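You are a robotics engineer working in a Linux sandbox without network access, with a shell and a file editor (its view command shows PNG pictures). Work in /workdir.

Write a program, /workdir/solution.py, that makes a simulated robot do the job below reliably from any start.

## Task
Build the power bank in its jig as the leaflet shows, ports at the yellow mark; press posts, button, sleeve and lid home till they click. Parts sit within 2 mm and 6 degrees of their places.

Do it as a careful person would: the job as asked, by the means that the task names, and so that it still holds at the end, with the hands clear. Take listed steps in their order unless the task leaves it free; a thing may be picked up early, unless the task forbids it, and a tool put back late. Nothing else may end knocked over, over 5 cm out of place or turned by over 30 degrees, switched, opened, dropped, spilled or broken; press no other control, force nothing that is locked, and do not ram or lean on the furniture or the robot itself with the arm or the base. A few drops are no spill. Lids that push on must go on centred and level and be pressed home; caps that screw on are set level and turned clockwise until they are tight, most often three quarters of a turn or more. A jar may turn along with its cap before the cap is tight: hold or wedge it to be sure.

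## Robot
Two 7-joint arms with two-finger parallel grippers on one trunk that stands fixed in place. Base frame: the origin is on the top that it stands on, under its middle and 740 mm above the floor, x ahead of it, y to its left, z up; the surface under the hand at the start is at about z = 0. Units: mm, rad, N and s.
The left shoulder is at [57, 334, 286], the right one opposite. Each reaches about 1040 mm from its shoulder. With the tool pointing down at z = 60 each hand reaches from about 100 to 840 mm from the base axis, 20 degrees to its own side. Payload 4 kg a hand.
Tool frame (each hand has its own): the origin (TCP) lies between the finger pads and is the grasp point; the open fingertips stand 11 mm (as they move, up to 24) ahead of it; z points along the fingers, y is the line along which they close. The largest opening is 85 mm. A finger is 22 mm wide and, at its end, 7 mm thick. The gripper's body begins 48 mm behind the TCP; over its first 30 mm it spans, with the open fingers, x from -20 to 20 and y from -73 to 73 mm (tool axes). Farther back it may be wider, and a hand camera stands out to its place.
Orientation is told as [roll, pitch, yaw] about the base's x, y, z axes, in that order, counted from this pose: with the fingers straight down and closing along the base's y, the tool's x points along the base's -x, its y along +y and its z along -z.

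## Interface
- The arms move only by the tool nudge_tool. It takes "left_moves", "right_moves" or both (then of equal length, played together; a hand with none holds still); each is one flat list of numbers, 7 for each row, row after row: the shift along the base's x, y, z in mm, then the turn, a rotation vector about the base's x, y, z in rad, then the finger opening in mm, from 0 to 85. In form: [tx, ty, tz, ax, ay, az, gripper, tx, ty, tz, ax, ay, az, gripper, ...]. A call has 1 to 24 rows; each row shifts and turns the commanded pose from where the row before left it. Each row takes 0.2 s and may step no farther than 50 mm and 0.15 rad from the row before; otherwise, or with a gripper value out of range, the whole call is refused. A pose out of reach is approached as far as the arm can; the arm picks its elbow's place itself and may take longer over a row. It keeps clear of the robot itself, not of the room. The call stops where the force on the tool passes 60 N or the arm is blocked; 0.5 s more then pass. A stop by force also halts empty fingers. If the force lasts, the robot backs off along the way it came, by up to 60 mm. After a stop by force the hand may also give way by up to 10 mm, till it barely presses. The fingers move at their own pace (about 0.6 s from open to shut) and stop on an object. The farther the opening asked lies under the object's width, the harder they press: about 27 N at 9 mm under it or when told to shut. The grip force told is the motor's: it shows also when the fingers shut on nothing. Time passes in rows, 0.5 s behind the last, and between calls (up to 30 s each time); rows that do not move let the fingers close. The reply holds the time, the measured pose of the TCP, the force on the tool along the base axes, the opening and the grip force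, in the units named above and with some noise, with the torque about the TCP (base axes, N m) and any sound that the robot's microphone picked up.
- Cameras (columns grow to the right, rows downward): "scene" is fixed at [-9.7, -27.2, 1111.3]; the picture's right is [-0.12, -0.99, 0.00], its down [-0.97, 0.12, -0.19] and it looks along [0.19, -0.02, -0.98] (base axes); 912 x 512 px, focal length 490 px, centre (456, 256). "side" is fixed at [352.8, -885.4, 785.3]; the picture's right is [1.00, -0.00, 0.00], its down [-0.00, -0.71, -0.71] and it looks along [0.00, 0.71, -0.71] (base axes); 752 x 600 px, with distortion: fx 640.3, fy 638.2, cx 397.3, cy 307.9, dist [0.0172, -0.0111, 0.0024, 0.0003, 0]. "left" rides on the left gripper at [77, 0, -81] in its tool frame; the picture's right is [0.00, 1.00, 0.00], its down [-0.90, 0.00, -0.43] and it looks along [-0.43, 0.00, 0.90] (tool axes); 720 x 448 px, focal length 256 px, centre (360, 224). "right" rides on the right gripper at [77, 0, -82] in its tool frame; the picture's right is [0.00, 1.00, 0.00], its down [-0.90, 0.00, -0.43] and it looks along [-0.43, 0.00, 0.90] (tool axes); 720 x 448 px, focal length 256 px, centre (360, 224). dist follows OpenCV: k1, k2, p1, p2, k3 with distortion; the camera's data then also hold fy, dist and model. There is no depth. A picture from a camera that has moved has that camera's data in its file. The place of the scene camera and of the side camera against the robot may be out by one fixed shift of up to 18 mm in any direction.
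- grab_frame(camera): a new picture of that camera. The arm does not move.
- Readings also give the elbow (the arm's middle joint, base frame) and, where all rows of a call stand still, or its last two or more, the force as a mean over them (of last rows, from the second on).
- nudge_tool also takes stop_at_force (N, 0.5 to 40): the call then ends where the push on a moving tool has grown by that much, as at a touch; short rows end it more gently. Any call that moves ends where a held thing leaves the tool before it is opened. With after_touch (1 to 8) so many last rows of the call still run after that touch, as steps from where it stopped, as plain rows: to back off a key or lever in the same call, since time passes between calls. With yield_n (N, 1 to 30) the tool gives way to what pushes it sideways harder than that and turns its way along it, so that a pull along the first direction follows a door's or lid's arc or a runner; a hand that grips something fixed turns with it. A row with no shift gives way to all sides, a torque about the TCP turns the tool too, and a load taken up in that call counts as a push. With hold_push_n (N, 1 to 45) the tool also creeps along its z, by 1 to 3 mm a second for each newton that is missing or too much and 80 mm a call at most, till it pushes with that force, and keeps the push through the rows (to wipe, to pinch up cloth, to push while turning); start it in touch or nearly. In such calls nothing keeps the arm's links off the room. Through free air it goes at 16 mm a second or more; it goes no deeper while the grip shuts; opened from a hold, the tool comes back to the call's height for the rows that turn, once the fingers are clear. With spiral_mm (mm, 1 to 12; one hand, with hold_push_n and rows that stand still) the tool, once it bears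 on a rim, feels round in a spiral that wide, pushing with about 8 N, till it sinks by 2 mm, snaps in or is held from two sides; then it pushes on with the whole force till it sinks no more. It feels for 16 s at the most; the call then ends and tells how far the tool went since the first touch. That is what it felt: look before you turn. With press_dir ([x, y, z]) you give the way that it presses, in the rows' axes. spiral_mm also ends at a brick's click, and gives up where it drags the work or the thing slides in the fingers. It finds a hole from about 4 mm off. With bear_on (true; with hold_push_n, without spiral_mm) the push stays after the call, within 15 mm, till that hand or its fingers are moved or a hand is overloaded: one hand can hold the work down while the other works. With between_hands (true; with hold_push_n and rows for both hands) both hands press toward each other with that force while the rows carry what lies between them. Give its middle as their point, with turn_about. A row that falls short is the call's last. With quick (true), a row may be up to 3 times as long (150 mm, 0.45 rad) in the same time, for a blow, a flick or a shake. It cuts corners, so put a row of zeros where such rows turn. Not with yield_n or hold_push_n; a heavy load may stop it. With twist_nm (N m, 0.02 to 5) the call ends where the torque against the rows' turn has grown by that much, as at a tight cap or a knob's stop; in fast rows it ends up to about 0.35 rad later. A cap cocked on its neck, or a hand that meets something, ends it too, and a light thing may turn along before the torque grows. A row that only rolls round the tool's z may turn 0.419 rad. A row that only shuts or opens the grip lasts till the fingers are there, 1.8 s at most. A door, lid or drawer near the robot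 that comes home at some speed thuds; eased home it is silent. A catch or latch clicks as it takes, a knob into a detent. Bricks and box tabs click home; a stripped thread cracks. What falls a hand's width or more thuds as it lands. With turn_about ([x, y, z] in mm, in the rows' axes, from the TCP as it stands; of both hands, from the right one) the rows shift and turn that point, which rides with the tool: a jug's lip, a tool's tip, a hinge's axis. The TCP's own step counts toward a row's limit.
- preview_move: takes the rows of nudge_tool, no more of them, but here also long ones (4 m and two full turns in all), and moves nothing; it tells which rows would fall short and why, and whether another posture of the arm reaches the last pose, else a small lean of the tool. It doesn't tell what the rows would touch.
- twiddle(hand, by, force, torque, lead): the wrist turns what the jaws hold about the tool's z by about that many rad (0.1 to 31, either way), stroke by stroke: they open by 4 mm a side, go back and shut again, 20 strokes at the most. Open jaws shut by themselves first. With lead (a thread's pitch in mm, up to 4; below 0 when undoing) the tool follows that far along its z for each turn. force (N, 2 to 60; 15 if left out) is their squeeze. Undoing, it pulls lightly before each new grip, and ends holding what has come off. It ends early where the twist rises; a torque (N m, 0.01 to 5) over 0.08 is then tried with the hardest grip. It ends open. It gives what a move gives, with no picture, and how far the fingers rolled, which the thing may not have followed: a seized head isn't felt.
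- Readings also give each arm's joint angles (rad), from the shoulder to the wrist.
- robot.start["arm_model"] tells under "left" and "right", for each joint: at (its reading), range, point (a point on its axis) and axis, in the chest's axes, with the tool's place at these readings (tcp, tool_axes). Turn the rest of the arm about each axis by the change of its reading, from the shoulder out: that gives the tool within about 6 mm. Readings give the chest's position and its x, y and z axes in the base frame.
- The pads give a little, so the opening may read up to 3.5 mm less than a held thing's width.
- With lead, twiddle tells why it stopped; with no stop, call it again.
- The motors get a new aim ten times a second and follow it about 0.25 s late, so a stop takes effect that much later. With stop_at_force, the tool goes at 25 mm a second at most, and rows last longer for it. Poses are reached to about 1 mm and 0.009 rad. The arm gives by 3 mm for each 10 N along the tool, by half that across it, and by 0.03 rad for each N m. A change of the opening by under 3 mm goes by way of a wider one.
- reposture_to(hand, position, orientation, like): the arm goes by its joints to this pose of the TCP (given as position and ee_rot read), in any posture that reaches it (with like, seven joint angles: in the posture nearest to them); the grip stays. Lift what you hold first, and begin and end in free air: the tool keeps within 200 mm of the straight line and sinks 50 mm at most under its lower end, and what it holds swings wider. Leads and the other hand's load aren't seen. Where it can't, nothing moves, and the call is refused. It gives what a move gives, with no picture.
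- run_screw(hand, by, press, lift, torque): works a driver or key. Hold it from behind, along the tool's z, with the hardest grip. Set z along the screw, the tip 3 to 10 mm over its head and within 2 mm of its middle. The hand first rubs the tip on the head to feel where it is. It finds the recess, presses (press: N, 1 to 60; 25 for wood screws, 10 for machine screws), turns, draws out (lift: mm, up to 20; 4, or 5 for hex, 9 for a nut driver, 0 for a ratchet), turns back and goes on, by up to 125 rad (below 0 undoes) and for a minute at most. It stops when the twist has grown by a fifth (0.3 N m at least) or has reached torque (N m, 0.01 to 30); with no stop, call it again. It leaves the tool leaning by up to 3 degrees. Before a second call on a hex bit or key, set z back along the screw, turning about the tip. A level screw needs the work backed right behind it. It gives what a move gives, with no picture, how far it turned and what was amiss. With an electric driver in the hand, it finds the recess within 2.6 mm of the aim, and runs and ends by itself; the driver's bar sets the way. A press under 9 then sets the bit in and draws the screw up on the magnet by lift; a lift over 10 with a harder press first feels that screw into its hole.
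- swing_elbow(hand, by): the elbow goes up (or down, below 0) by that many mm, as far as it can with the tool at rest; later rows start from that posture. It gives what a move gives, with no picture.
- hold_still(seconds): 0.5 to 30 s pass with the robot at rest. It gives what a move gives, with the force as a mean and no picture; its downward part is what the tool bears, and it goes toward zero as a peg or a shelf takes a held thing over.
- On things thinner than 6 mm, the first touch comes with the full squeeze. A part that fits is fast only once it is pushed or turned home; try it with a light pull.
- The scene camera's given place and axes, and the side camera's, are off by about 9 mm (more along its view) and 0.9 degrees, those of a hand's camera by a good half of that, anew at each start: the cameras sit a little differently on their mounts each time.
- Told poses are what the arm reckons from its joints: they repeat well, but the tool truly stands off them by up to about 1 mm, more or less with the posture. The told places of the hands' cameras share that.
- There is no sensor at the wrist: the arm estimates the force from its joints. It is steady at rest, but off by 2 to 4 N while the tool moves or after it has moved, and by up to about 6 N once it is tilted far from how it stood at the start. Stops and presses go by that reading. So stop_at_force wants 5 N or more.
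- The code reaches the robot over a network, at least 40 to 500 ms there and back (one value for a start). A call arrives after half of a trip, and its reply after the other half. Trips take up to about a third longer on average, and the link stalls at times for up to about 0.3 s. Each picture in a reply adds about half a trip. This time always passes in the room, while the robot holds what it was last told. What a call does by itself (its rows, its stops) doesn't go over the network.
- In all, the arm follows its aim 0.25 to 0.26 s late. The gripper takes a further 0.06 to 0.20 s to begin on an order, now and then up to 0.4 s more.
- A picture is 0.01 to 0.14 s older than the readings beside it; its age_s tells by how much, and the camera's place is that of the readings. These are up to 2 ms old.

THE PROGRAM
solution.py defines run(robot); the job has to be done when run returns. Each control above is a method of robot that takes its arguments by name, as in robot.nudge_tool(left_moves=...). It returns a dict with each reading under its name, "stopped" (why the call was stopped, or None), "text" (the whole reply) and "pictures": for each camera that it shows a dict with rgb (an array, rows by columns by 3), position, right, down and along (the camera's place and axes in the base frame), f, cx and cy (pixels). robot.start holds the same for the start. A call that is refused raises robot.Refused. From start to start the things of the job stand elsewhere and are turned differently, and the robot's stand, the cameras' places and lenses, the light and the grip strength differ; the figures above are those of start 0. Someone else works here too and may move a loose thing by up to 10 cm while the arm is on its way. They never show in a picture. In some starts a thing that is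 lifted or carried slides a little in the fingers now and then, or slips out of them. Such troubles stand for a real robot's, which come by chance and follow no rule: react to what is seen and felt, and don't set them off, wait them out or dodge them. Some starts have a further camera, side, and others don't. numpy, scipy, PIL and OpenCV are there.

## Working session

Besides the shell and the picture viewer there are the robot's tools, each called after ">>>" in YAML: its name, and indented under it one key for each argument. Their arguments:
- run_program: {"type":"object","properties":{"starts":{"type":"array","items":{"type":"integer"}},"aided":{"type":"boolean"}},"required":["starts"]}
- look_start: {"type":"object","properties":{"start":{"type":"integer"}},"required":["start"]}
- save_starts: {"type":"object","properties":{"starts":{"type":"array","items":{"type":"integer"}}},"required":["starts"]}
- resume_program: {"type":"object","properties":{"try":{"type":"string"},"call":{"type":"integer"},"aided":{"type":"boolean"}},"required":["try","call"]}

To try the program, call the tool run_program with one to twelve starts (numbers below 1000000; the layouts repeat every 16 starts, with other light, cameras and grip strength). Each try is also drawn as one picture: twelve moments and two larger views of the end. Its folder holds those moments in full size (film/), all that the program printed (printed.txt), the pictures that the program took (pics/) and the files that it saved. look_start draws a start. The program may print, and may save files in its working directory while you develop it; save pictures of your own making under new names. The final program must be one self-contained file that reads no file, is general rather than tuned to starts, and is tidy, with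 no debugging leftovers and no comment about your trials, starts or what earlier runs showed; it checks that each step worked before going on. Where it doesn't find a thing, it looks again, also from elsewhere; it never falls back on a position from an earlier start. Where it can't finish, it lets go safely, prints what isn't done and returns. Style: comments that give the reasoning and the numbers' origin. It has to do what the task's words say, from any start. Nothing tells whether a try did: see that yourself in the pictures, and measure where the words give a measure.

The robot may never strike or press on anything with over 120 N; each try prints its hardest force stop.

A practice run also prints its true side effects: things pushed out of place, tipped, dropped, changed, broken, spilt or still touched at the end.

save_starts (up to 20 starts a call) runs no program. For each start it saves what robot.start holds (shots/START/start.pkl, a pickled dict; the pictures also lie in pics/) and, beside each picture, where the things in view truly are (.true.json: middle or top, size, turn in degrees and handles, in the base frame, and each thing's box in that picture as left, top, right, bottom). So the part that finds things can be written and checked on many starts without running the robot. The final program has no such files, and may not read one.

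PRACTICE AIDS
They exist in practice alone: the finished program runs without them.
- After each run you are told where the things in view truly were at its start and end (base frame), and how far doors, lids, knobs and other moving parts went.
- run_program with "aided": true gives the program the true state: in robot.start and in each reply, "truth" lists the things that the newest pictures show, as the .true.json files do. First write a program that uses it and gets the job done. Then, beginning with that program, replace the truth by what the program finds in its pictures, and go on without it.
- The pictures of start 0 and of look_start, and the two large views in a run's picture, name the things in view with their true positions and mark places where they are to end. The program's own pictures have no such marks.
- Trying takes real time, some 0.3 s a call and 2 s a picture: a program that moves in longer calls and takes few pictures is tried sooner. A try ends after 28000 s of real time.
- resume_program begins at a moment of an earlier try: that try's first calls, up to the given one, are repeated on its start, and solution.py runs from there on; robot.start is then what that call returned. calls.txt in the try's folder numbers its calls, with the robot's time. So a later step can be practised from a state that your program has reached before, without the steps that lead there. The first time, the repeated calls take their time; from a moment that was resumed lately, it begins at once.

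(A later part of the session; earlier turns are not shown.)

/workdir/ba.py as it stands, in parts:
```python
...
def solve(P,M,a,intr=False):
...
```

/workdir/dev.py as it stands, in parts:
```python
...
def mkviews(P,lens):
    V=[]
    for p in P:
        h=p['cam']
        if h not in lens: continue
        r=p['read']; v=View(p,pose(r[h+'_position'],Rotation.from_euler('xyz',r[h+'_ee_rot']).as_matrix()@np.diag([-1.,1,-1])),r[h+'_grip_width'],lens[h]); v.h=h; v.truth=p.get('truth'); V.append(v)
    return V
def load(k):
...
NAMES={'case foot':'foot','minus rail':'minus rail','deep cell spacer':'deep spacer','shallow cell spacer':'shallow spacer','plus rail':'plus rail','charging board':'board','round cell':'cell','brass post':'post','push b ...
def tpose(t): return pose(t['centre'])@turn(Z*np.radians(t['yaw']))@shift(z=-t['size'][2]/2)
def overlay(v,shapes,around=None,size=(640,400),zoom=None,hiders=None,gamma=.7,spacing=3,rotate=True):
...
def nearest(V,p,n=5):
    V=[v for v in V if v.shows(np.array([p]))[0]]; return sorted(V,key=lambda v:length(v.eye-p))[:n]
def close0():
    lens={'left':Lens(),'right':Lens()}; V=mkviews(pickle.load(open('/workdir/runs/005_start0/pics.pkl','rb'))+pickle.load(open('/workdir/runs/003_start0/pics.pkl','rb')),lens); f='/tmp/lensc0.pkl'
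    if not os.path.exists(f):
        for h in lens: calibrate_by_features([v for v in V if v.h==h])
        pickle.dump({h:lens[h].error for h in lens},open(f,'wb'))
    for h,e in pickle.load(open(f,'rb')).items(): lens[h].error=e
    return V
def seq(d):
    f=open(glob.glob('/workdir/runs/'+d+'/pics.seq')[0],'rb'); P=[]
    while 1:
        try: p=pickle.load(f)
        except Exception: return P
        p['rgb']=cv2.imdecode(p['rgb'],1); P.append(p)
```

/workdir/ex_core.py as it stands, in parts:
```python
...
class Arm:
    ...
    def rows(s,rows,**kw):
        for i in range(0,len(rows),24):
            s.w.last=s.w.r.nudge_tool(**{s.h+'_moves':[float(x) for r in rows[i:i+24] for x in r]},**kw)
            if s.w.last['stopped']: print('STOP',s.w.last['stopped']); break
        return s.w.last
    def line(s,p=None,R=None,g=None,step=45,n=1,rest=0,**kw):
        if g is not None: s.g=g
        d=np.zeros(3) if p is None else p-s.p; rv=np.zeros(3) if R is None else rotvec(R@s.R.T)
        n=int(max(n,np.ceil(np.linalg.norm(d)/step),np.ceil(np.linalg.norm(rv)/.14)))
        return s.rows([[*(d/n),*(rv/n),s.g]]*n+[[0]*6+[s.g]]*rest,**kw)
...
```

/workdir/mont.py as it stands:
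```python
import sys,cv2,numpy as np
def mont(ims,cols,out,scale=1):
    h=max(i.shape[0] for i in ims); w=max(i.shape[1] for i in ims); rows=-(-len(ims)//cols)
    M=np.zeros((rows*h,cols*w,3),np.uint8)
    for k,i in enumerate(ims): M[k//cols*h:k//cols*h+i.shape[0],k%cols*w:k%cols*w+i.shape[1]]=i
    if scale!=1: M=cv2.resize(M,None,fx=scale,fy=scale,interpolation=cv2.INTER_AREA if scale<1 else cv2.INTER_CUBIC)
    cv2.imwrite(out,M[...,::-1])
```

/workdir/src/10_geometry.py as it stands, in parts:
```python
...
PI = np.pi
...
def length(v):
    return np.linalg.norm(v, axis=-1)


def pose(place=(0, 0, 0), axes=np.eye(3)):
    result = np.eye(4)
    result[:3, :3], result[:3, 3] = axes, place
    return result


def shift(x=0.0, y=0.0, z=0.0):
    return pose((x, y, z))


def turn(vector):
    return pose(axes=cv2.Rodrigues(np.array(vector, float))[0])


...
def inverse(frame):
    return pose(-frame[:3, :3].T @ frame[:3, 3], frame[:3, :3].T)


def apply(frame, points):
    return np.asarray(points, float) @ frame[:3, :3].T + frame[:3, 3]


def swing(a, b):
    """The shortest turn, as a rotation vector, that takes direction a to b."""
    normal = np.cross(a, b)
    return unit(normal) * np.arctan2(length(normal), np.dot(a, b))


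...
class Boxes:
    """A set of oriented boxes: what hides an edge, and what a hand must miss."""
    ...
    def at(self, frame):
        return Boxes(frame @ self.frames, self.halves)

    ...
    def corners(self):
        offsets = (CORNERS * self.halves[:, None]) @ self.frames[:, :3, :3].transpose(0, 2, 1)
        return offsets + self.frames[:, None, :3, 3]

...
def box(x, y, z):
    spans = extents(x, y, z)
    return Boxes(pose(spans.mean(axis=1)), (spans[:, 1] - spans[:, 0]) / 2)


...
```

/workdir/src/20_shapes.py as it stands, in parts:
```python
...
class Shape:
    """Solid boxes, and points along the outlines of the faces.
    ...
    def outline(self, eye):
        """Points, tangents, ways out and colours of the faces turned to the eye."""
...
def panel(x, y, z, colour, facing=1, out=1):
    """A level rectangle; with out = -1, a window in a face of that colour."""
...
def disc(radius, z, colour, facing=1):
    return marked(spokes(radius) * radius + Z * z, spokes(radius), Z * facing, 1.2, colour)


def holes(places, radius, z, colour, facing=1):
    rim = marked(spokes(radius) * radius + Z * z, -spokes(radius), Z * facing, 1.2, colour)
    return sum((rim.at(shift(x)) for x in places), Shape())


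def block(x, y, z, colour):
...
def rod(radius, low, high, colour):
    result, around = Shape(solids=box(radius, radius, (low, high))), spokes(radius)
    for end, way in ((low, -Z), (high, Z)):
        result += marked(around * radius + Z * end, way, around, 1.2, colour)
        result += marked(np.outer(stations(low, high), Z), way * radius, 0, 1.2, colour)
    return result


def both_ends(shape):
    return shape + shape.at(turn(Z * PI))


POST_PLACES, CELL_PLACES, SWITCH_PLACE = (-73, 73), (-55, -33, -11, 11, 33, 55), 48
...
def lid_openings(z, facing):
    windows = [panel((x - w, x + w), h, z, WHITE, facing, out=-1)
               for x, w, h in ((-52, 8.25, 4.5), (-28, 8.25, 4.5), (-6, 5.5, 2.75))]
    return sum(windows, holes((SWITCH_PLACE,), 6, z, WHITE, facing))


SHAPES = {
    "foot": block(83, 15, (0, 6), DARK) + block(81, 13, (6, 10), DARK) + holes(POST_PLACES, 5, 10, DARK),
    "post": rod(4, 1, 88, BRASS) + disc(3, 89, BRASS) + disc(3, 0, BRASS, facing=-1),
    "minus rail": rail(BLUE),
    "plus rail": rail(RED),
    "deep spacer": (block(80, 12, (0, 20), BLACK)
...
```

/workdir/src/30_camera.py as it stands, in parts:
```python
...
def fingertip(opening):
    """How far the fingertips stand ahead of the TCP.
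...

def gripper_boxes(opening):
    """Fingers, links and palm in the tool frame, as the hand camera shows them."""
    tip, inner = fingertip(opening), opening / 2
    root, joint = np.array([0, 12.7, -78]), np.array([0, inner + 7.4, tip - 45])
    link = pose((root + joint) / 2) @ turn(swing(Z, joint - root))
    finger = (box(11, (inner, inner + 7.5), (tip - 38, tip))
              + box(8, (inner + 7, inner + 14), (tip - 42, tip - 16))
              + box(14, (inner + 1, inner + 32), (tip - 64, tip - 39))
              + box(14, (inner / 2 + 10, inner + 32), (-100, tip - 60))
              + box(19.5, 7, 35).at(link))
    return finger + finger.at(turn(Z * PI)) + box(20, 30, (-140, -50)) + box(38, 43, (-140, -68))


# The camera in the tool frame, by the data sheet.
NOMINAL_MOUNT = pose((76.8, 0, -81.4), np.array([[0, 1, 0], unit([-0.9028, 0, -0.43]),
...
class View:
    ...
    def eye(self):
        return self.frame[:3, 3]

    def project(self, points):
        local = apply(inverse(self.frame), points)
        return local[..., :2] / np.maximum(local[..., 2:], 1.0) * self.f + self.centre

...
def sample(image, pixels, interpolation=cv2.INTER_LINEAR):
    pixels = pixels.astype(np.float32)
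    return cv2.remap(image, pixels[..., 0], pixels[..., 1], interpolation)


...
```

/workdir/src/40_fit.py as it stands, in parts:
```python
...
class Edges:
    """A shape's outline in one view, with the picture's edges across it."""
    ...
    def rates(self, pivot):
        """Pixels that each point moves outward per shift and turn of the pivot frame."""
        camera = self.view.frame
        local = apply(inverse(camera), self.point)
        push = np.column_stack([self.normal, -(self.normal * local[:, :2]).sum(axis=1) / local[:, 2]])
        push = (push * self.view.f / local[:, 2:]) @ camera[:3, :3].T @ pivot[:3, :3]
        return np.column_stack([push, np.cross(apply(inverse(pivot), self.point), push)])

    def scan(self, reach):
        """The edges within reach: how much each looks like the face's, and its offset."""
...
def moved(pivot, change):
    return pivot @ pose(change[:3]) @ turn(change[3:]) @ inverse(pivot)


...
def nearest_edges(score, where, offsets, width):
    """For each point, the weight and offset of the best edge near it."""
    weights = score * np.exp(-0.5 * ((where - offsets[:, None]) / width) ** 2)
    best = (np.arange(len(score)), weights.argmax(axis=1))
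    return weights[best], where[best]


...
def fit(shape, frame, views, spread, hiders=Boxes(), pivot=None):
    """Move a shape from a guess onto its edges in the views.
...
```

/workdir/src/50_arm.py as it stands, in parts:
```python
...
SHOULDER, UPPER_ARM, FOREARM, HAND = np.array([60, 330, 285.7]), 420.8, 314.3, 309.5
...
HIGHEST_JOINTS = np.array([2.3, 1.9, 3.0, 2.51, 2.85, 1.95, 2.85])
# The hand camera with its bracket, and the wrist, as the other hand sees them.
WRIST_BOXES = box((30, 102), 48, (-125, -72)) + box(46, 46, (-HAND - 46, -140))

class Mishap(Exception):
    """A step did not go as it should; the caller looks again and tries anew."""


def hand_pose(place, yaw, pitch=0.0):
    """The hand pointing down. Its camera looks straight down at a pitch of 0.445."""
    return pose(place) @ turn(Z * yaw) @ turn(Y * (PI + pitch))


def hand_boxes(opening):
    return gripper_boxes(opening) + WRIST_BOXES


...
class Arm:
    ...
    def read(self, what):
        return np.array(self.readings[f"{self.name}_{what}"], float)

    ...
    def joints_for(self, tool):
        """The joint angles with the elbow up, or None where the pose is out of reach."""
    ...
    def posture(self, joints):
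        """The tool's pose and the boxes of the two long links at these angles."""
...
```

View /tmp/a.png

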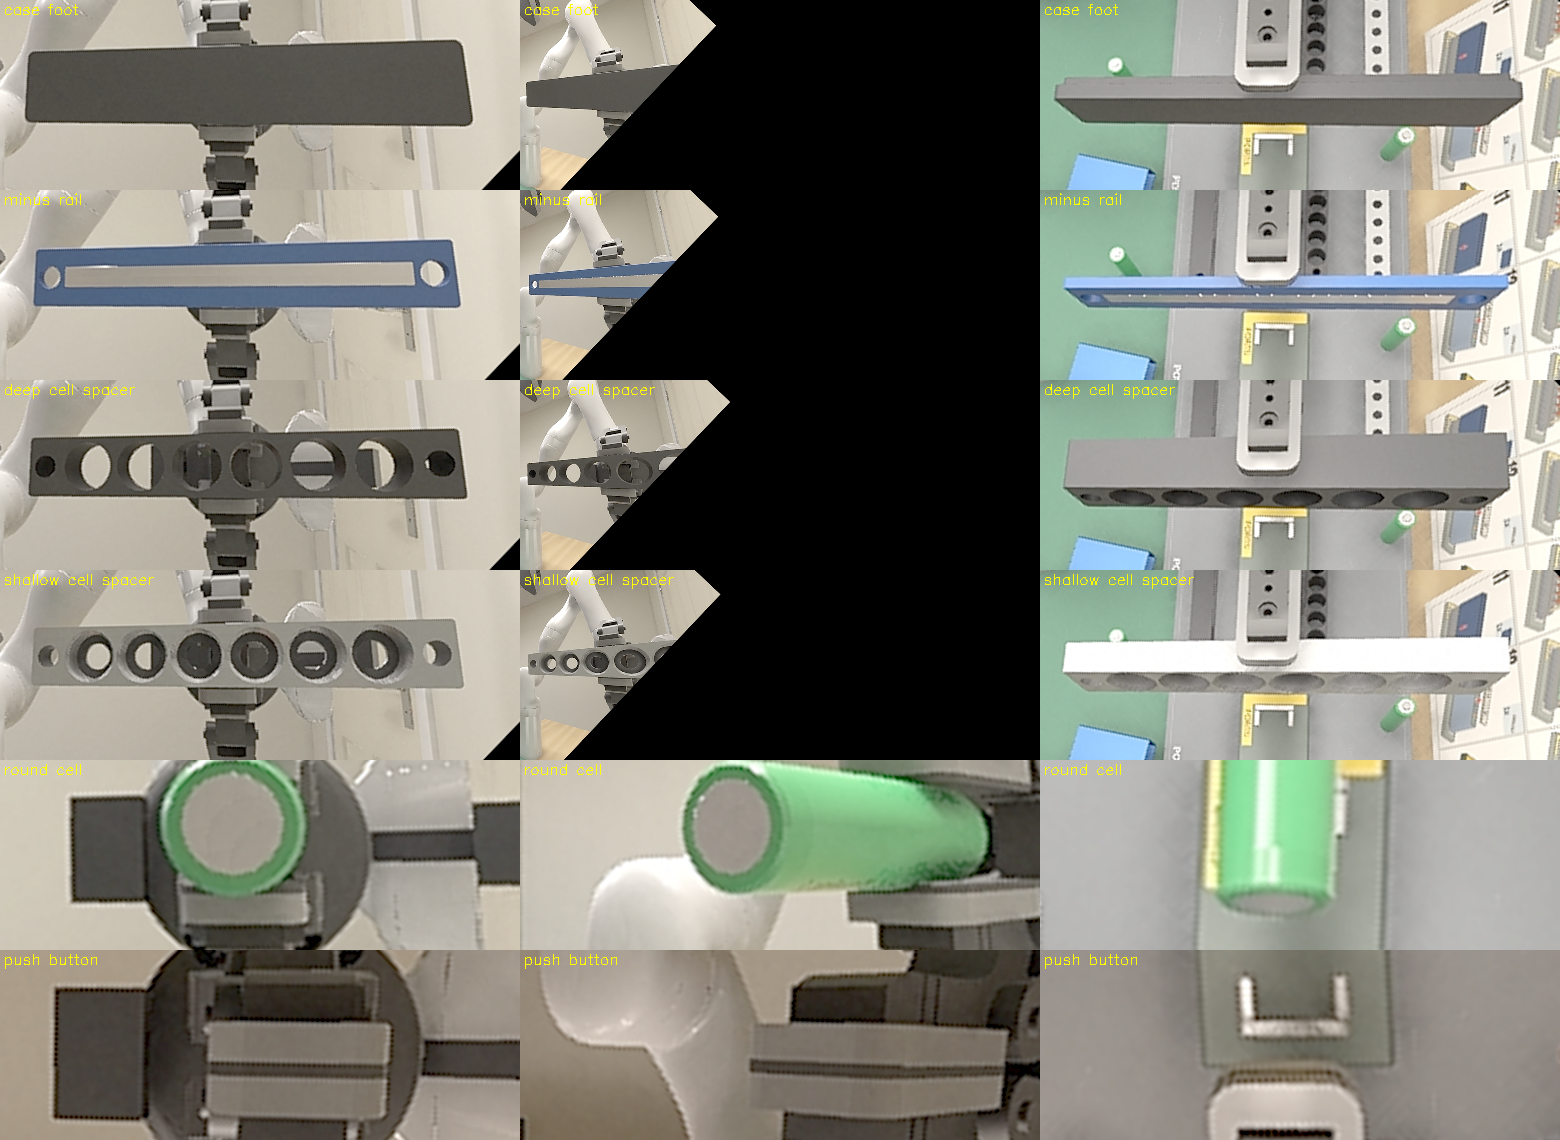

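```bash
cd /workdir && cat >> dev.py <<'E'
def toolof(r,h): return pose(r[h+'_position'],Rotation.from_euler('xyz',r[h+'_ee_rot']).as_matrix()@np.diag([-1.,1,-1]))
def wire(v,B,im=None,s=2,col=(255,0,255)):
    if im is None: im=((cv2.resize(v.rgb,None,fx=s,fy=s,interpolation=cv2.INTER_CUBIC)/255.)**.6*255).astype(np.uint8)
    for c in (v.project(B.corners())+.5)*s-.5:
        for i,j in itertools.combinations(range(8),2):
            if i^j in(1,2,4): cv2.line(im,tuple(map(int,c[i]*16)),tuple(map(int,c[j]*16)),col,1,cv2.LINE_AA,4)
    return im
def mkarms():
    s=pickle.load(open('/workdir/shots/0/start.pkl','rb')); return [Arm(None,s,h) for h in('left','right')]
E
cat > t5.py <<'E'
from dev import *
L,R=mkarms()
a=L.joints_for(hand_pose((465,352,298),PI/2)); b=np.array([-0.03,0.6,0,2.28,-1.54,1.58,1.3])
for a in (a,L.joints_for(hand_pose((465,352,298),-PI/2))): print(a,np.array([L.posture(a+(b-a)*t)[0][:3,3] for t in np.linspace(0,1,6)]).round().tolist())
V,T,J=load(3); lens={v.h:v.lens for v in V}
P=seq('013_start3'); V=mkviews(P,lens); ims=[]
for i in(22,23,24,9):
    v=V[i]; o='left' if v.h=='right' else 'right'; r=P[i]['read']
    im=wire(v,hand_boxes(r[o+'_grip_width']).at(toolof(r,o))); 
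    if i==9: im=wire(v,gripper_boxes(85).at(v.tool),im,col=(0,255,0))
    ims.append(im[:560,340:1120] if i!=9 else cv2.resize(im,(780,485),interpolation=cv2.INTER_AREA))
mont(ims,2,'/tmp/a.png')
E
python t5.py
```

```text
[-0.05  0.25  0.    1.6   0.    1.29  1.63] [[465.0, 352.0, 298.0], [400.0, 255.0, 253.0], [349.0, 166.0, 251.0], [328.0, 95.0, 276.0], [339.0, 48.0, 309.0], [378.0, 30.0, 330.0]]
[-0.05  0.25  0.    1.6  -0.    1.29 -1.52] [[465.0, 352.0, 298.0], [400.0, 255.0, 253.0], [349.0, 166.0, 251.0], [328.0, 95.0, 276.0], [339.0, 48.0, 309.0], [378.0, 30.0, 330.0]]
```

View /tmp/a.png

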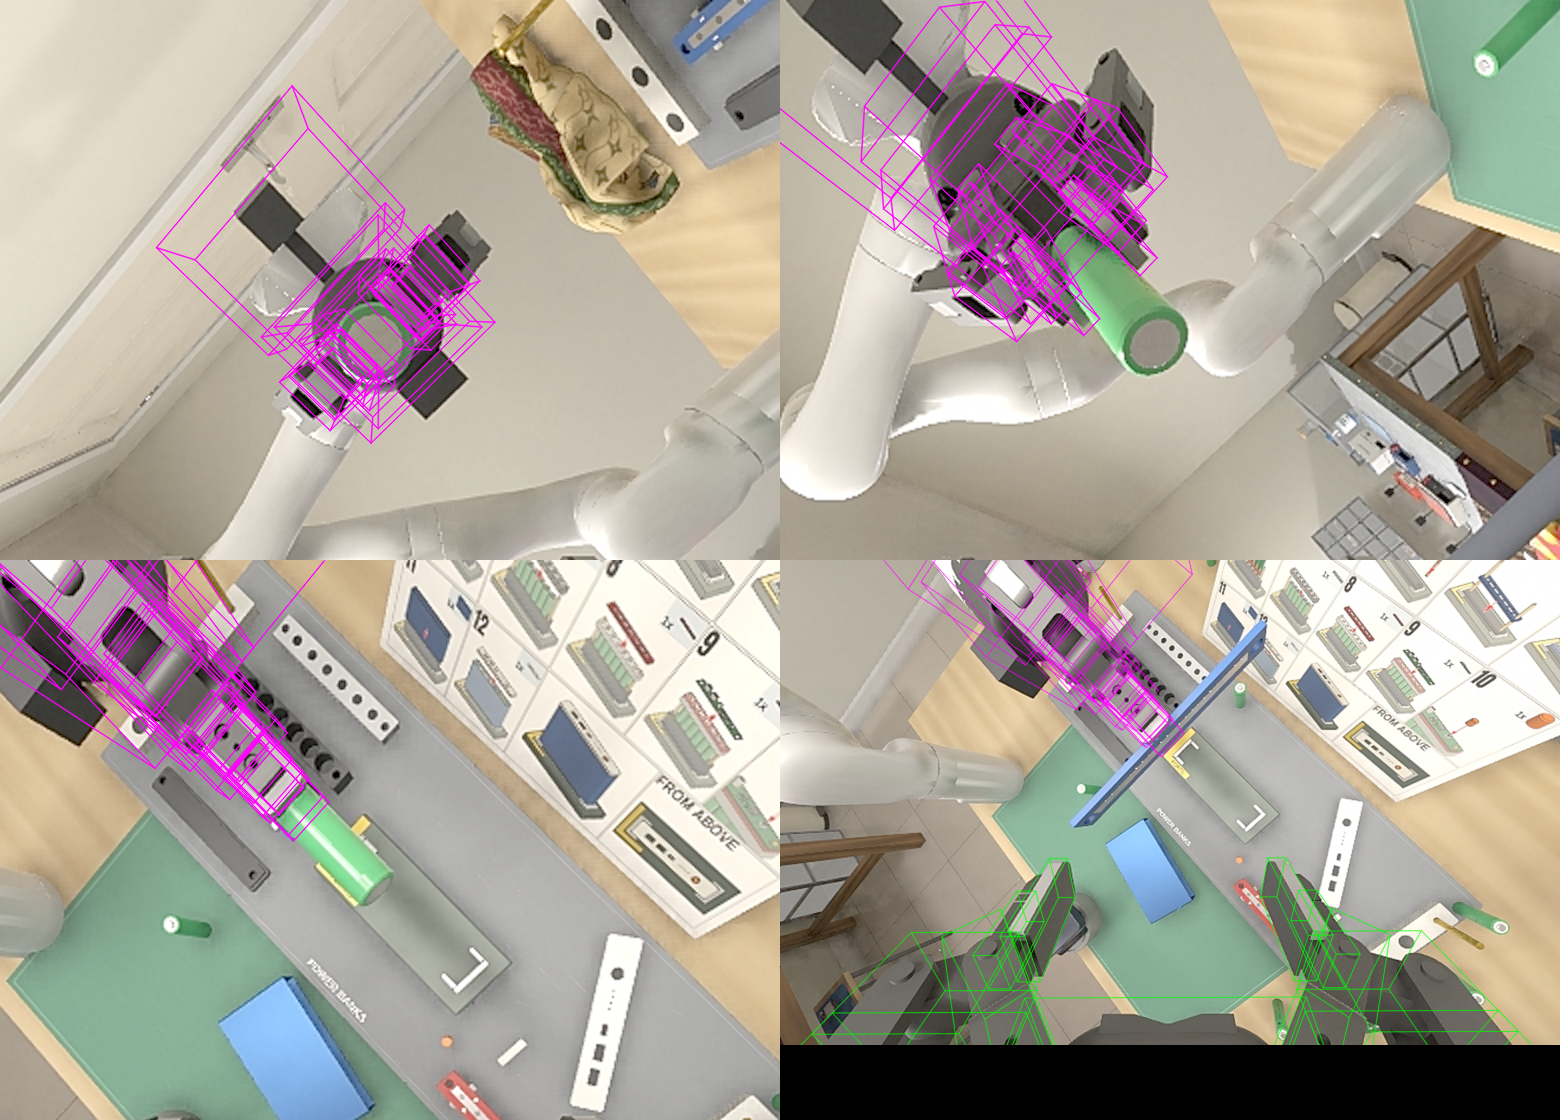

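```bash
cd /workdir && cat >> dev.py <<'E'
def ortho(v,F,xs,ys,s=3,gamma=.55,grid=20):
    u,w=np.meshgrid(np.arange(xs[0]*s,xs[1]*s)/s,np.arange(ys[0]*s,ys[1]*s)/s)
    im=sample(v.rgb,v.project(apply(F,np.dstack([u,w,0*u]))),cv2.INTER_CUBIC); im=((im/255.)**gamma*255).astype(np.uint8)
    if grid:
      for x in range(xs[0]//grid*grid,xs[1],grid):
        cv2.putText(im,str(x),(int((x-xs[0])*s)-8,10),0,.35,(255,255,0))
        for y in range(ys[0]//grid*grid,ys[1],grid): cv2.circle(im,(int((x-xs[0])*s),int((y-ys[0])*s)),1,(255,0,255),-1); cv2.putText(im,str(y),(0,int((y-ys[0])*s)+3),0,.35,(255,255,0))
    return im
E
cat > t5.py <<'E'
from dev import *
ims=[]
for k,d in((3,'013_start3'),(14,'012_start14')):
  V,T,J=load(k); lens={v.h:v.lens for v in V}
  P=seq(d); V=mkviews(P,lens)
  for i in((22,23,24) if k==3 else (7,8,9)):
    v=V[i]; o='left' if v.h=='right' else 'right'; r=P[i]['read']; T=toolof(r,o); e=apply(inverse(T),v.eye); print(e,r[o+'_grip_width'])
    if abs(e[1])>80: ims.append(ortho(v,T@pose(axes=np.array([X,Z,-Y]).T),(-90,110),(-160,30),2.6))
    elif abs(e[0])>40: ims.append(ortho(v,T@pose((np.sign(e[0])*10,0,0),np.array([Y,Z,X]).T),(-100,100),(-160,30),2.6))
    else: ims.append(ortho(v,T@shift(z=-82),(-90,110),(-90,90),2.6))
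mont(ims,3,'/tmp/a.png')
E
python t5.py
```

```text
[  3.34  -4.52 189.32] 18.5
[ 73.29  -4.98 171.17] 18.5
[  3.68 198.49 121.57] 18.5
[  2.5    0.83 137.24] 0.0
[ 66.5    0.63 120.98] 0.0
[  -0.24 -188.87   76.7 ] 0.0
```

View /tmp/a.png

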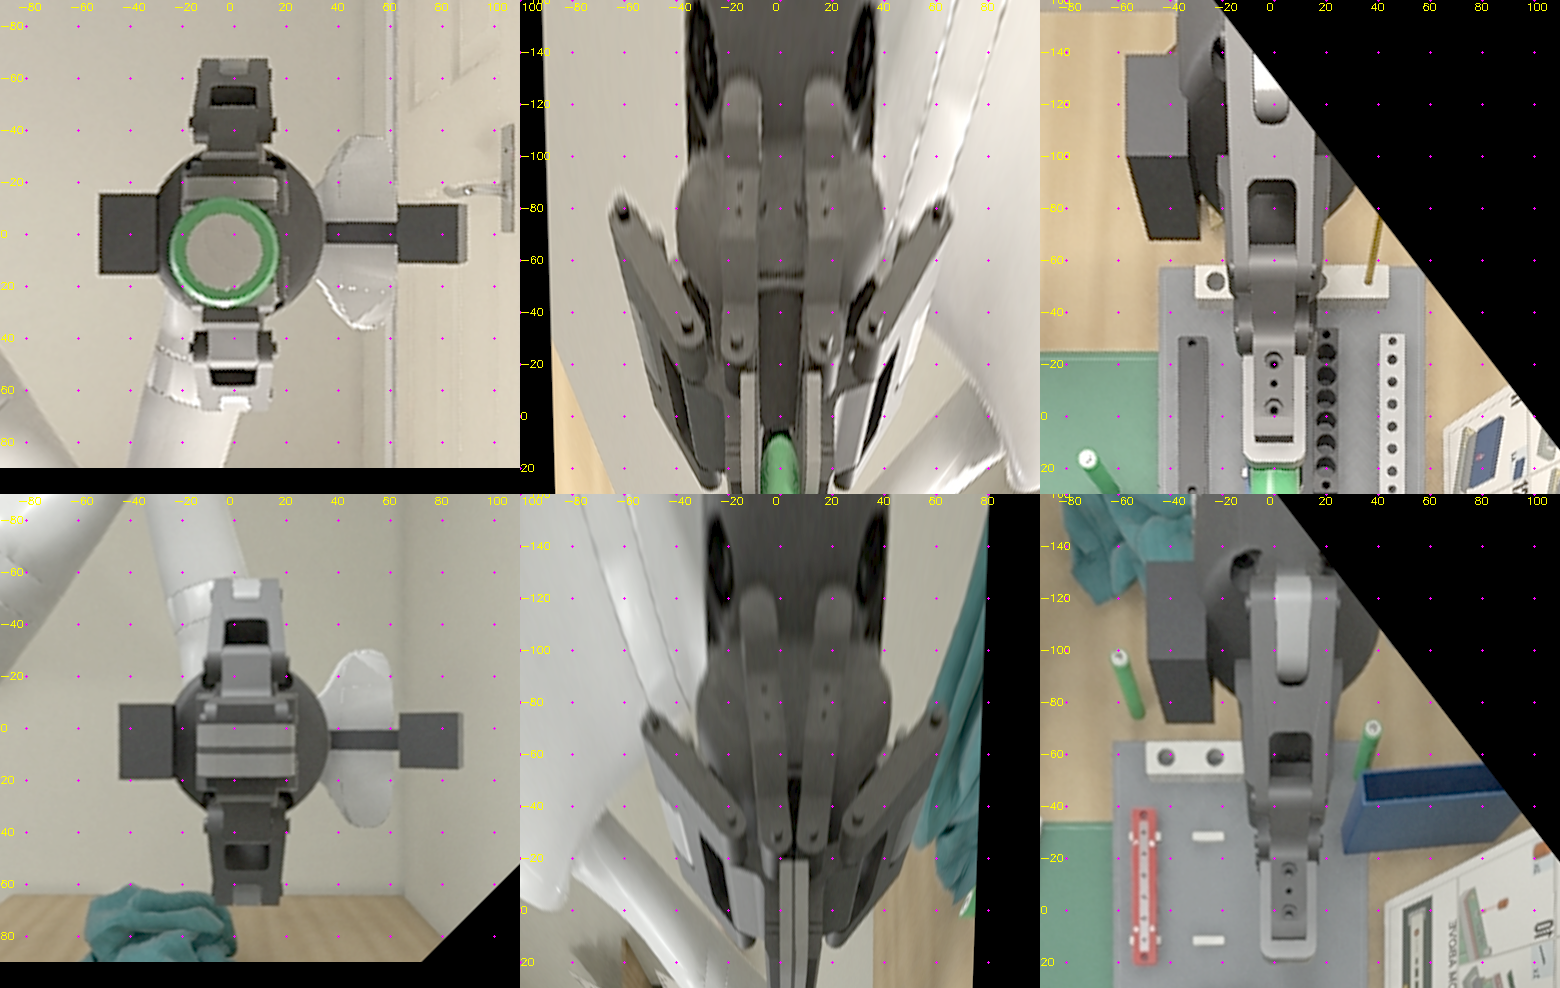

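```bash
cd /workdir && python - <<'E'
s=open('src/30_camera.py').read()
a=s.index('def gripper_boxes'); b=s.index('# The camera in the tool frame')
s=s[:a]+'''def link_box(start, end, half_width):
    """A link between two joints, which are given by their y and z."""
    start, end = np.r_[0, start], np.r_[0, end]
    return box(half_width, 7, length(end - start) / 2 + 6).at(pose((start + end) / 2) @ turn(swing(Z, end - start)))


def gripper_boxes(opening):
    """Fingers, links and palm in the tool frame, as the other hand's camera shows them."""
    tip, inner = fingertip(opening), opening / 2
    finger = (box(11, (inner, inner + 7.5), (tip - 40, tip))
              + box(8, (inner + 7, inner + 14), (tip - 42, tip - 14))
              + box(14, (inner + 1, inner + 30), (tip - 62, tip - 41))
              + link_box((12.7, -78), (inner + 7.4, tip - 48), 19.5)
              + link_box((60, -82), (inner + 26, tip - 59), 15))
    return finger + finger.at(turn(Z * PI)) + box(20, 30, (-140, -50)) + box(38, 43, (-140, -68))


'''+s[b:]
open('src/30_camera.py','w').write(s)
s=open('src/50_arm.py').read()
a=s.index('# The hand camera with its bracket'); b=s.index('class Mishap')
s=s[:a]+'''# The hand camera with its bracket, the plug opposite, the wrist and its collar.
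WRIST_BOXES = (box((30, 97), 20, (-115, -72)) + box((-60, -30), 17, (-137, -85))
               + box(46, 46, (-HAND - 46, -140)) + box((30, 86), 50, (-215, -155)))


'''+s[b:]
open('src/50_arm.py','w').write(s)
E
cat >> dev.py <<'E'
def fitdims(make,p,sets,iters=5,name='',prior=3.):
    """sets: list of [frame,views,hiders]"""
    from scipy.spatial import cKDTree
    keys=list(p); x=np.array([p[k] for k in keys],float)+.00137; x0=x.copy()
    for it in range(iters):
        S=make(**dict(zip(keys,x))); D=[make(**dict(zip(keys,x+1e-4*e))) for e in np.eye(len(x))]
        N=np.eye(len(x))/prior**2; g=-(x-x0)/prior**2; qs=[]
        for st in sets:
            f,vs,hid=st
            if it==0: f,q=fit(S,f,vs,(1.5,1.5,1.5,.03,.03,.02),hid)
            E=[e for v in vs if len(e:=Edges(v,S.at(f),hid,1.5))>5]; rows=[]
            if not E: continue
            for n,e in enumerate(E):
                r=e.rates(f); dm=[]
                for d in D:
                    pts=d.at(f).outline(e.view.eye)[0]; dd=(pts[cKDTree(pts).query(e.point)[1]]-e.point)/1e-4; dd[length(dd)>5]=0; dm.append((r[:,:3]*(dd@f[:3,:3])).sum(1))
                nv=np.zeros((len(e),3*len(E))); nv[:,3*n:3*n+3]=r[:,:3]; rows.append(np.c_[np.array(dm).T,r,nv])
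            A=np.concatenate(rows); sc,wh=map(np.concatenate,zip(*(e.scan(3) for e in E))); w,o=nearest_edges(sc,wh,np.zeros(len(A)),1.5 if it<2 else .8); qs.append(w.mean())
            k=len(x); H=A.T@(A*w[:,None]); b=A.T@(w*o); H[k:,k:]+=np.diag([.1]*3+[100]*3+[1/.15**2]*(3*len(E))); Hi=np.linalg.inv(H[k:,k:])
            N+=H[:k,:k]-H[:k,k:]@Hi@H[k:,:k]; g+=b[:k]-H[:k,k:]@Hi@b[k:]; st[0]=f; st.append((Hi,H[k:,:k],b[k:]))
        dx=np.linalg.solve(N,g); x+=dx
        for st in sets:
            if len(st)>3: Hi,C,b=st.pop(); st[0]=moved(st[0],(Hi@(b-C@dx))[:6])@st[0]
    print(name,' '.join('%s=%.2f(%.2f)'%t for t in zip(keys,x,np.sqrt(np.diag(np.linalg.inv(N))))),np.round(qs,2)); return make(**dict(zip(keys,x)))
E
cat > t5.py <<'E'
from dev import *
V=close0(); T=load(0)[1]
J=shift(330,-100,22)@turn(-Z*PI/2)
def jig(a,b,e0,e1,ey,s0,s1,y0,y1,h,p0,p1,py,t1,ty,zt):
    return Shape(solids=box(100,35,(-14,0)))+panel(a,b,zt,DARK)+both_ends(panel((e0,e1),ey,h,WHITE)+panel((s0,s1),(y0,y1),h,WHITE)+panel((s0,s1),(-y1,-y0),h,WHITE))+panel((p0,p1),py,0,YELLOW)+panel((p0,t1),(-py,ty),0,YELLOW)
p=dict(a=103.5,b=37,e0=84.7,e1=90,ey=21,s0=67,s1=83.5,y0=16.2,y1=21,h=4.5,p0=-103,p1=-92,py=34,t1=-45,ty=-24,zt=-1)
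for h in('left','right'):
    sets=[[J,nearest([v for v in V if v.h==h],J[:3,3],10),Boxes()]]; fitdims(jig,p,sets,7,'jig'); print(sets[0][0][:3,3])
sets=[]
for k in range(0,16,2):
    W,_,J=load(k); sets+=[[shift(-10,0,22)@J,nearest([v for v in W if v.h==h],J[:3,3],4),Boxes()] for h in('left','right')]
fitdims(jig,p,sets,7,'jig'); print(np.array([s[0][2,3] for s in sets]))
E
python t5.py
```

```text
jig a=103.59(0.06) b=37.06(0.03) e0=84.99(0.06) e1=89.87(0.07) ey=20.46(0.11) s0=67.28(0.13) s1=83.60(0.11) y0=16.05(0.05) y1=20.51(0.05) h=3.92(0.10) p0=-103.55(0.07) p1=-92.72(0.07) py=34.07(0.05) t1=-45.82(0.15) ty=-24.14(0.05) zt=-0.36(0.10) [0.75]
[ 330.28 -100.08   21.77]
jig a=103.22(0.06) b=36.18(0.03) e0=84.21(0.06) e1=89.67(0.07) ey=20.43(0.11) s0=66.52(0.12) s1=83.10(0.13) y0=16.08(0.05) y1=20.38(0.05) h=4.14(0.07) p0=-102.85(0.08) p1=-91.87(0.08) py=33.73(0.06) t1=-44.68(0.13) ty=-23.61(0.06) zt=-1.16(0.06) [0.71]
[329.8  -99.12  22.22]
jig a=103.17(0.03) b=37.04(0.01) e0=84.00(0.03) e1=89.27(0.03) ey=20.44(0.05) s0=66.42(0.05) s1=82.82(0.06) y0=16.01(0.02) y1=20.46(0.02) h=4.32(0.05) p0=-102.96(0.04) p1=-91.82(0.04) py=34.30(0.03) t1=-44.84(0.07) ty=-23.95(0.03) zt=-0.56(0.04) [0.78 0.78 0.75 0.72 0.84 0.83 0.82 0.85 0.77 0.86 0.71 0.82 0.75 0.62 0.7  0.77]
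[21.64 22.31 21.77 21.13 21.84 22.96 21.82 21.72 21.89 21.9  23.02 21.95 20.85 21.44 19.75 21.04]
```

```bash
cd /workdir && cat > t5.py <<'E'
from dev import *
V=close0(); T=load(0)[1]
W,_,J=load(3); P=seq('013_start3'); U=mkviews(P,{v.h:v.lens for v in W})
def sets(kind,tip=None,n=6):
    out=[]
    for t in T+[dict(name='case lid',centre=[288,-533,5],size=[166,30,10],yaw=0,tilt=0)][:0]+[t for v in V for t in v.truth or [] if t['name']=='case lid'][:1]:
        if NAMES[t['name']]==kind and t['tilt']<20:
            f=tpose(t); vs=nearest(V[:33] if kind!='button' else V[33:],f[:3,3],n); f,q=fit(SHAPES[kind],f,vs,(1,1,1,.01+t['tilt']/57,.01+t['tilt']/57,.01)); out.append([f,vs,Boxes()])
    if tip is not None:
        vs=[]
        for p,v in zip(P,U):
            if NAMES[p['tag']]==kind and v.h=='right': f=toolof(p['read'],'left')@inverse(hand_pose((0,0,tip+24),0)); vs.append(v); B=gripper_boxes(p['read']['left_grip_width']).at(toolof(p['read'],'left'))
        f,q=fit(SHAPES[kind],f,vs,(2,2,2,.02,.02,.02),B); out.append([f,vs,B])
    return out
PP,CP=POST_PLACES,CELL_PLACES
fitdims(lambda a,b,c,d,h,r,x:block(a,b,(0,h),DARK)+block(c,d,(h,10),DARK)+holes((-x,x),r,10,DARK),dict(a=83,b=15,c=81,d=13,h=6,r=5,x=73),sets('foot',2),name='foot')
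for k in('minus rail','plus rail'): fitdims(lambda a,b,h,r,ru,x,sa,sb:block(a,b,(0,h),DARK)+holes((-x,x),r,h,DARK)+holes((-x,x),ru,0,DARK,-1)+panel(sa,sb,h,0,out=-1)+panel(sa,sb,0,0,-1,out=-1),dict(a=80,b=12,h=5,r=4.5,ru=4.5,x=73,sa=66,sb=4),sets(k,1),name=k)
for k,h,c,tip in(('deep spacer',20,10.5,4),('shallow spacer',12,5.4,2)): fitdims(lambda a,b,h,r,ru,x,c,cu:block(a,b,(0,h),DARK)+holes((-x,x),r,h,DARK)+holes((-x,x),ru,0,DARK,-1)+holes(CP,c,h,0)+holes(CP,cu,0,0,-1),dict(a=80,b=12,h=h,r=4.5,ru=4.5,x=73,c=c,cu=10.5),sets(k,tip),name=k)
fitdims(lambda r,h,d,du,hd:rod(r,0,h,0)+disc(r,h,0)+disc(d,hd,0)+disc(r,0,0,-1)+disc(du,0,0,-1),dict(r=9,h=65,d=6.6,du=6.6,hd=65),sets('cell',45),name='cell')
fitdims(lambda r,h,d,hd:rod(r,20,h,0)+disc(d,hd,0),dict(r=4,h=88,d=3,hd=89),sets('post'),name='post')
fitdims(lambda r,h:rod(r,0,h,0)+disc(r,h,0),dict(r=5,h=10.5),sets('button'),name='button')
fitdims(lambda a,b,h,c,d:block(a,b,(0,h),0)+panel(c,d,h,0,out=-1),dict(a=83,b=15,h=88,c=81,d=13),sets('sleeve'),name='sleeve')
fitdims(lambda a,b,h,r,x,u,w,uh:block(a,b,(0,h),0)+holes((-x,x),r,h,0)+block((-52-u,-52+u),w,(h,uh),0)+block((-28-u,-28+u),w,(h,uh),0),dict(a=80,b=12,h=1.6,r=4.5,x=73,u=7.2,w=3.5,uh=13),sets('board'),name='board')
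fitdims(lambda a,b,c,d,h:block(c,d,(0,h),0)+block(a,b,(h,10),0)+lid_openings(10,1),dict(a=83,b=15,c=81,d=13,h=4),sets('lid'),name='lid')
ims=[]
for k in('board','lid','post','cell'):
    f,vs,_=sets(k)[0]
    if k in('board','lid'): ims+=[overlay(v,[SHAPES[k].at(f)],size=(760,200),spacing=5) for v in vs[:4]]
    else:
        vs=[(f,v) for f,_,_ in sets(k) for v in nearest(V,apply(f,[0,0,80]),2)]; vs.sort(key=lambda a:length(a[1].eye-a[0][:3,3]))
        h=89 if k=='post' else 67; ims.append(np.hstack([overlay(v,[],box(4,4,(h-8,h)).at(f).corners(),size=(190,200),rotate=False) for f,v in vs[:4]]))
mont(ims,2,'/tmp/a.png')
E
python t5.py
```

```text
foot a=82.85(0.10) b=14.75(0.03) c=80.11(0.13) d=12.05(0.05) h=5.85(0.05) r=4.82(0.07) x=73.02(0.12) [0.75 0.85]
minus rail a=79.81(0.09) b=11.83(0.02) h=4.29(0.05) r=4.32(0.08) ru=4.66(0.06) x=72.95(0.09) sa=66.16(0.16) sb=4.06(0.02) [0.81 0.92]Traceback (most recent call last):
  File "/workdir/t5.py", line 17, in <module>
    for k in('minus rail','plus rail'): fitdims(lambda a,b,h,r,ru,x,sa,sb:block(a,b,(0,h),DARK)+holes((-x,x),r,h,DARK)+holes((-x,x),ru,0,DARK,-1)+panel(sa,sb,h,0,out=-1)+panel(sa,sb,0,0,-1,out=-1),dict(a=80,b=12,h=5,r=4.5,ru=4.5,x=73,sa=66,sb=4),sets(k,1),name=k)
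                                                                                                                                                                                                                                                      ~~~~^^^^^
  File "/workdir/t5.py", line 13, in sets
    f,q=fit(SHAPES[kind],f,vs,(2,2,2,.02,.02,.02),B); out.append([f,vs,B])
                                                  ^
UnboundLocalError: cannot access local variable 'B' where it is not associated with a value
```

View /tmp/a.png

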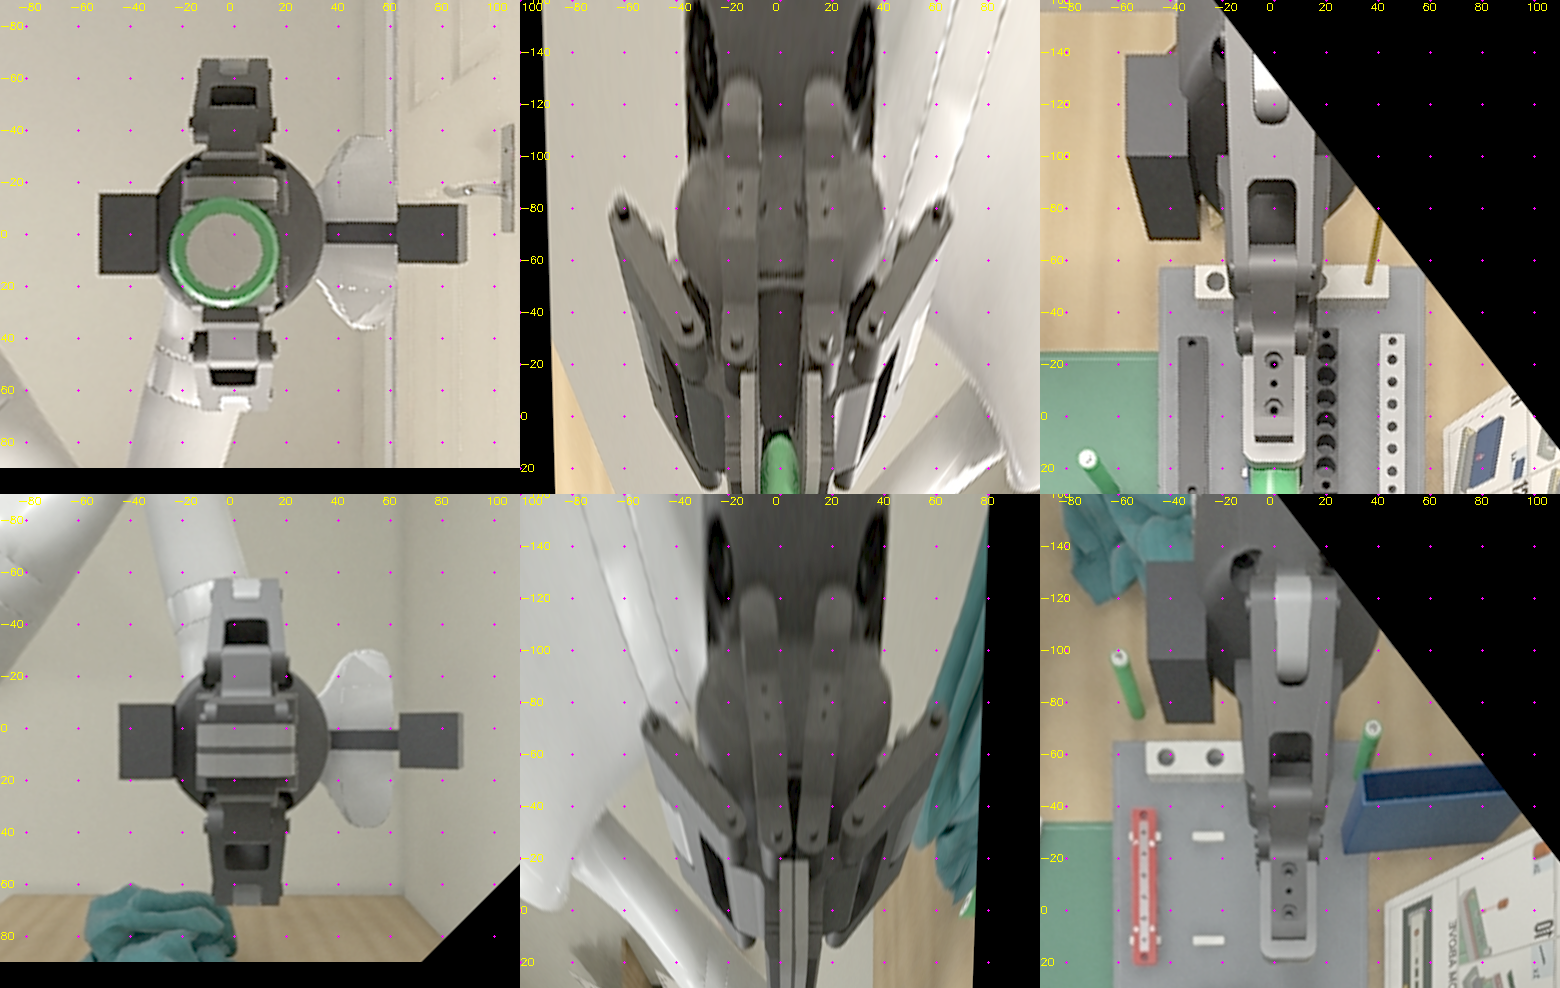

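```bash
cd /workdir && rm /tmp/a.png; sed -i "s/sets(k,1),name=k/sets(k,1 if k[0]=='m' else None),name=k/" t5.py && python t5.py
```

```text
foot a=82.85(0.10) b=14.75(0.03) c=80.11(0.13) d=12.05(0.05) h=5.85(0.05) r=4.82(0.07) x=73.02(0.12) [0.75 0.85]
minus rail a=79.81(0.09) b=11.83(0.02) h=4.29(0.05) r=4.32(0.08) ru=4.66(0.06) x=72.95(0.09) sa=66.16(0.16) sb=4.06(0.02) [0.81 0.92]
plus rail a=79.87(0.10) b=11.97(0.02) h=4.15(0.08) r=4.48(0.05) ru=4.50(3.00) x=72.86(0.09) sa=66.21(0.14) sb=4.14(0.02) [0.84]
deep spacer a=79.87(0.07) b=11.94(0.02) h=20.03(0.07) r=4.33(0.07) ru=4.36(0.06) x=72.97(0.07) c=10.37(0.01) cu=9.57(0.02) [0.87 0.74]
shallow spacer a=79.86(0.07) b=11.98(0.02) h=12.16(0.07) r=4.43(0.05) ru=4.44(0.06) x=72.87(0.06) c=5.30(0.03) cu=10.46(0.02) [0.83 0.79]
cell r=8.97(0.01) h=64.36(0.06) d=6.78(0.02) du=6.42(0.05) hd=64.60(0.06) [0.79 0.68 0.71 0.8  0.68 0.79]
post r=4.03(0.09) h=88.92(0.57) d=2.62(0.06) hd=90.55(0.57) [0.59 0.73]
button r=5.14(0.06) h=9.28(0.25) [0.84]
sleeve a=81.52(0.07) b=14.83(0.03) h=88.19(0.13) c=81.57(0.09) d=12.79(0.03) [0.76]
board a=79.85(0.07) b=12.02(0.02) h=0.09(0.09) r=4.42(0.05) x=72.86(0.08) u=7.36(0.10) w=3.32(0.05) uh=11.46(0.14) [0.79]
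lid a=83.00(3.00) b=15.00(3.00) c=81.00(3.00) d=13.00(3.00) h=4.00(3.00) []Traceback (most recent call last):
  File "/workdir/t5.py", line 27, in <module>
    f,vs,_=sets(k)[0]
           ~~~~~~~^^^
IndexError: list index out of range
```

View /tmp/a.png

```text
The path /tmp/a.png does not exist. Please provide a valid path.
```

```bash
cd /workdir && cat > t6.py <<'E'
from dev import *
V=close0(); T=load(0)[1]
ims=[]
best=max((fit(SHAPES['lid'],shift(x,y,0)@turn(Z*a),nearest(V,np.array([x,y,0.]),4),(10,10,1,.01,.01,.1)) for x in(220,240,260) for y in(-540,-520) for a in(0,)),key=lambda a:a[1]); print(best)
S={'lid':[best[0]]}
for t in T:
    k=NAMES[t['name']]
    if k in('board','post','cell','button') and t['tilt']<20: S.setdefault(k,[]).append(fit(SHAPES[k],tpose(t),nearest(V[:33],np.array(t['centre']),5),(1,1,1,.01,.01,.01))[0])
fitdims(lambda a,b,c,d,h,w,wh,cw,ch,r,x1,x2,x3,x4:block(c,d,(0,h),0)+block(a,b,(h,10),0)+panel((x1-w,x1+w),wh,10,0,out=-1)+panel((x2-w,x2+w),wh,10,0,out=-1)+panel((x3-cw,x3+cw),ch,10,0,out=-1)+holes((x4,),r,10,0),dict(a=83,b=15,c=80,d=12,h=4,w=8.25,wh=4.5,cw=5.5,ch=2.75,r=6,x1=-52,x2=-28,x3=-6,x4=48),[[best[0],nearest(V,best[0][:3,3],6),Boxes()]],name='lid')
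for k in('board','lid','post','cell','button'):
    f=S[k][0]; vs=nearest(V,f[:3,3],4)
    if k in('board','lid'): ims+=[overlay(v,[SHAPES[k].at(f)],size=(760,200),spacing=5) for v in vs[:4]]
    else:
        vs=[(f,v) for f in S[k] for v in nearest(V if k!='button' else V[33:],apply(f,[0,0,80*(k!='button')]),4)]; vs.sort(key=lambda a:length(a[1].eye-a[0][:3,3]))
        h={'post':89,'cell':67,'button':10}[k]; r=4 if k=='post' else 7; ims.append(np.hstack([overlay(v,[],box(r,r,(h-8,h)).at(f).corners(),size=(190,200),rotate=False) for f,v in vs[:4]]))
mont(ims,2,'/tmp/a.png')
E
python t6.py
```

```text
(array([[   1.  ,    0.02,    0.  ,  225.33],
       [  -0.02,    1.  ,    0.  , -529.5 ],
       [  -0.  ,   -0.  ,    1.  ,    0.07],
       [   0.  ,    0.  ,    0.  ,    1.  ]]), np.float64(0.9109174291040154))
lid a=83.09(0.08) b=15.06(0.02) c=80.17(0.53) d=11.90(0.07) h=4.89(0.05) w=8.31(0.08) wh=4.53(0.06) cw=5.49(0.16) ch=2.83(0.11) r=6.20(0.05) x1=-52.08(0.13) x2=-28.05(0.12) x3=-6.02(0.17) x4=48.09(0.09) [0.84]
```

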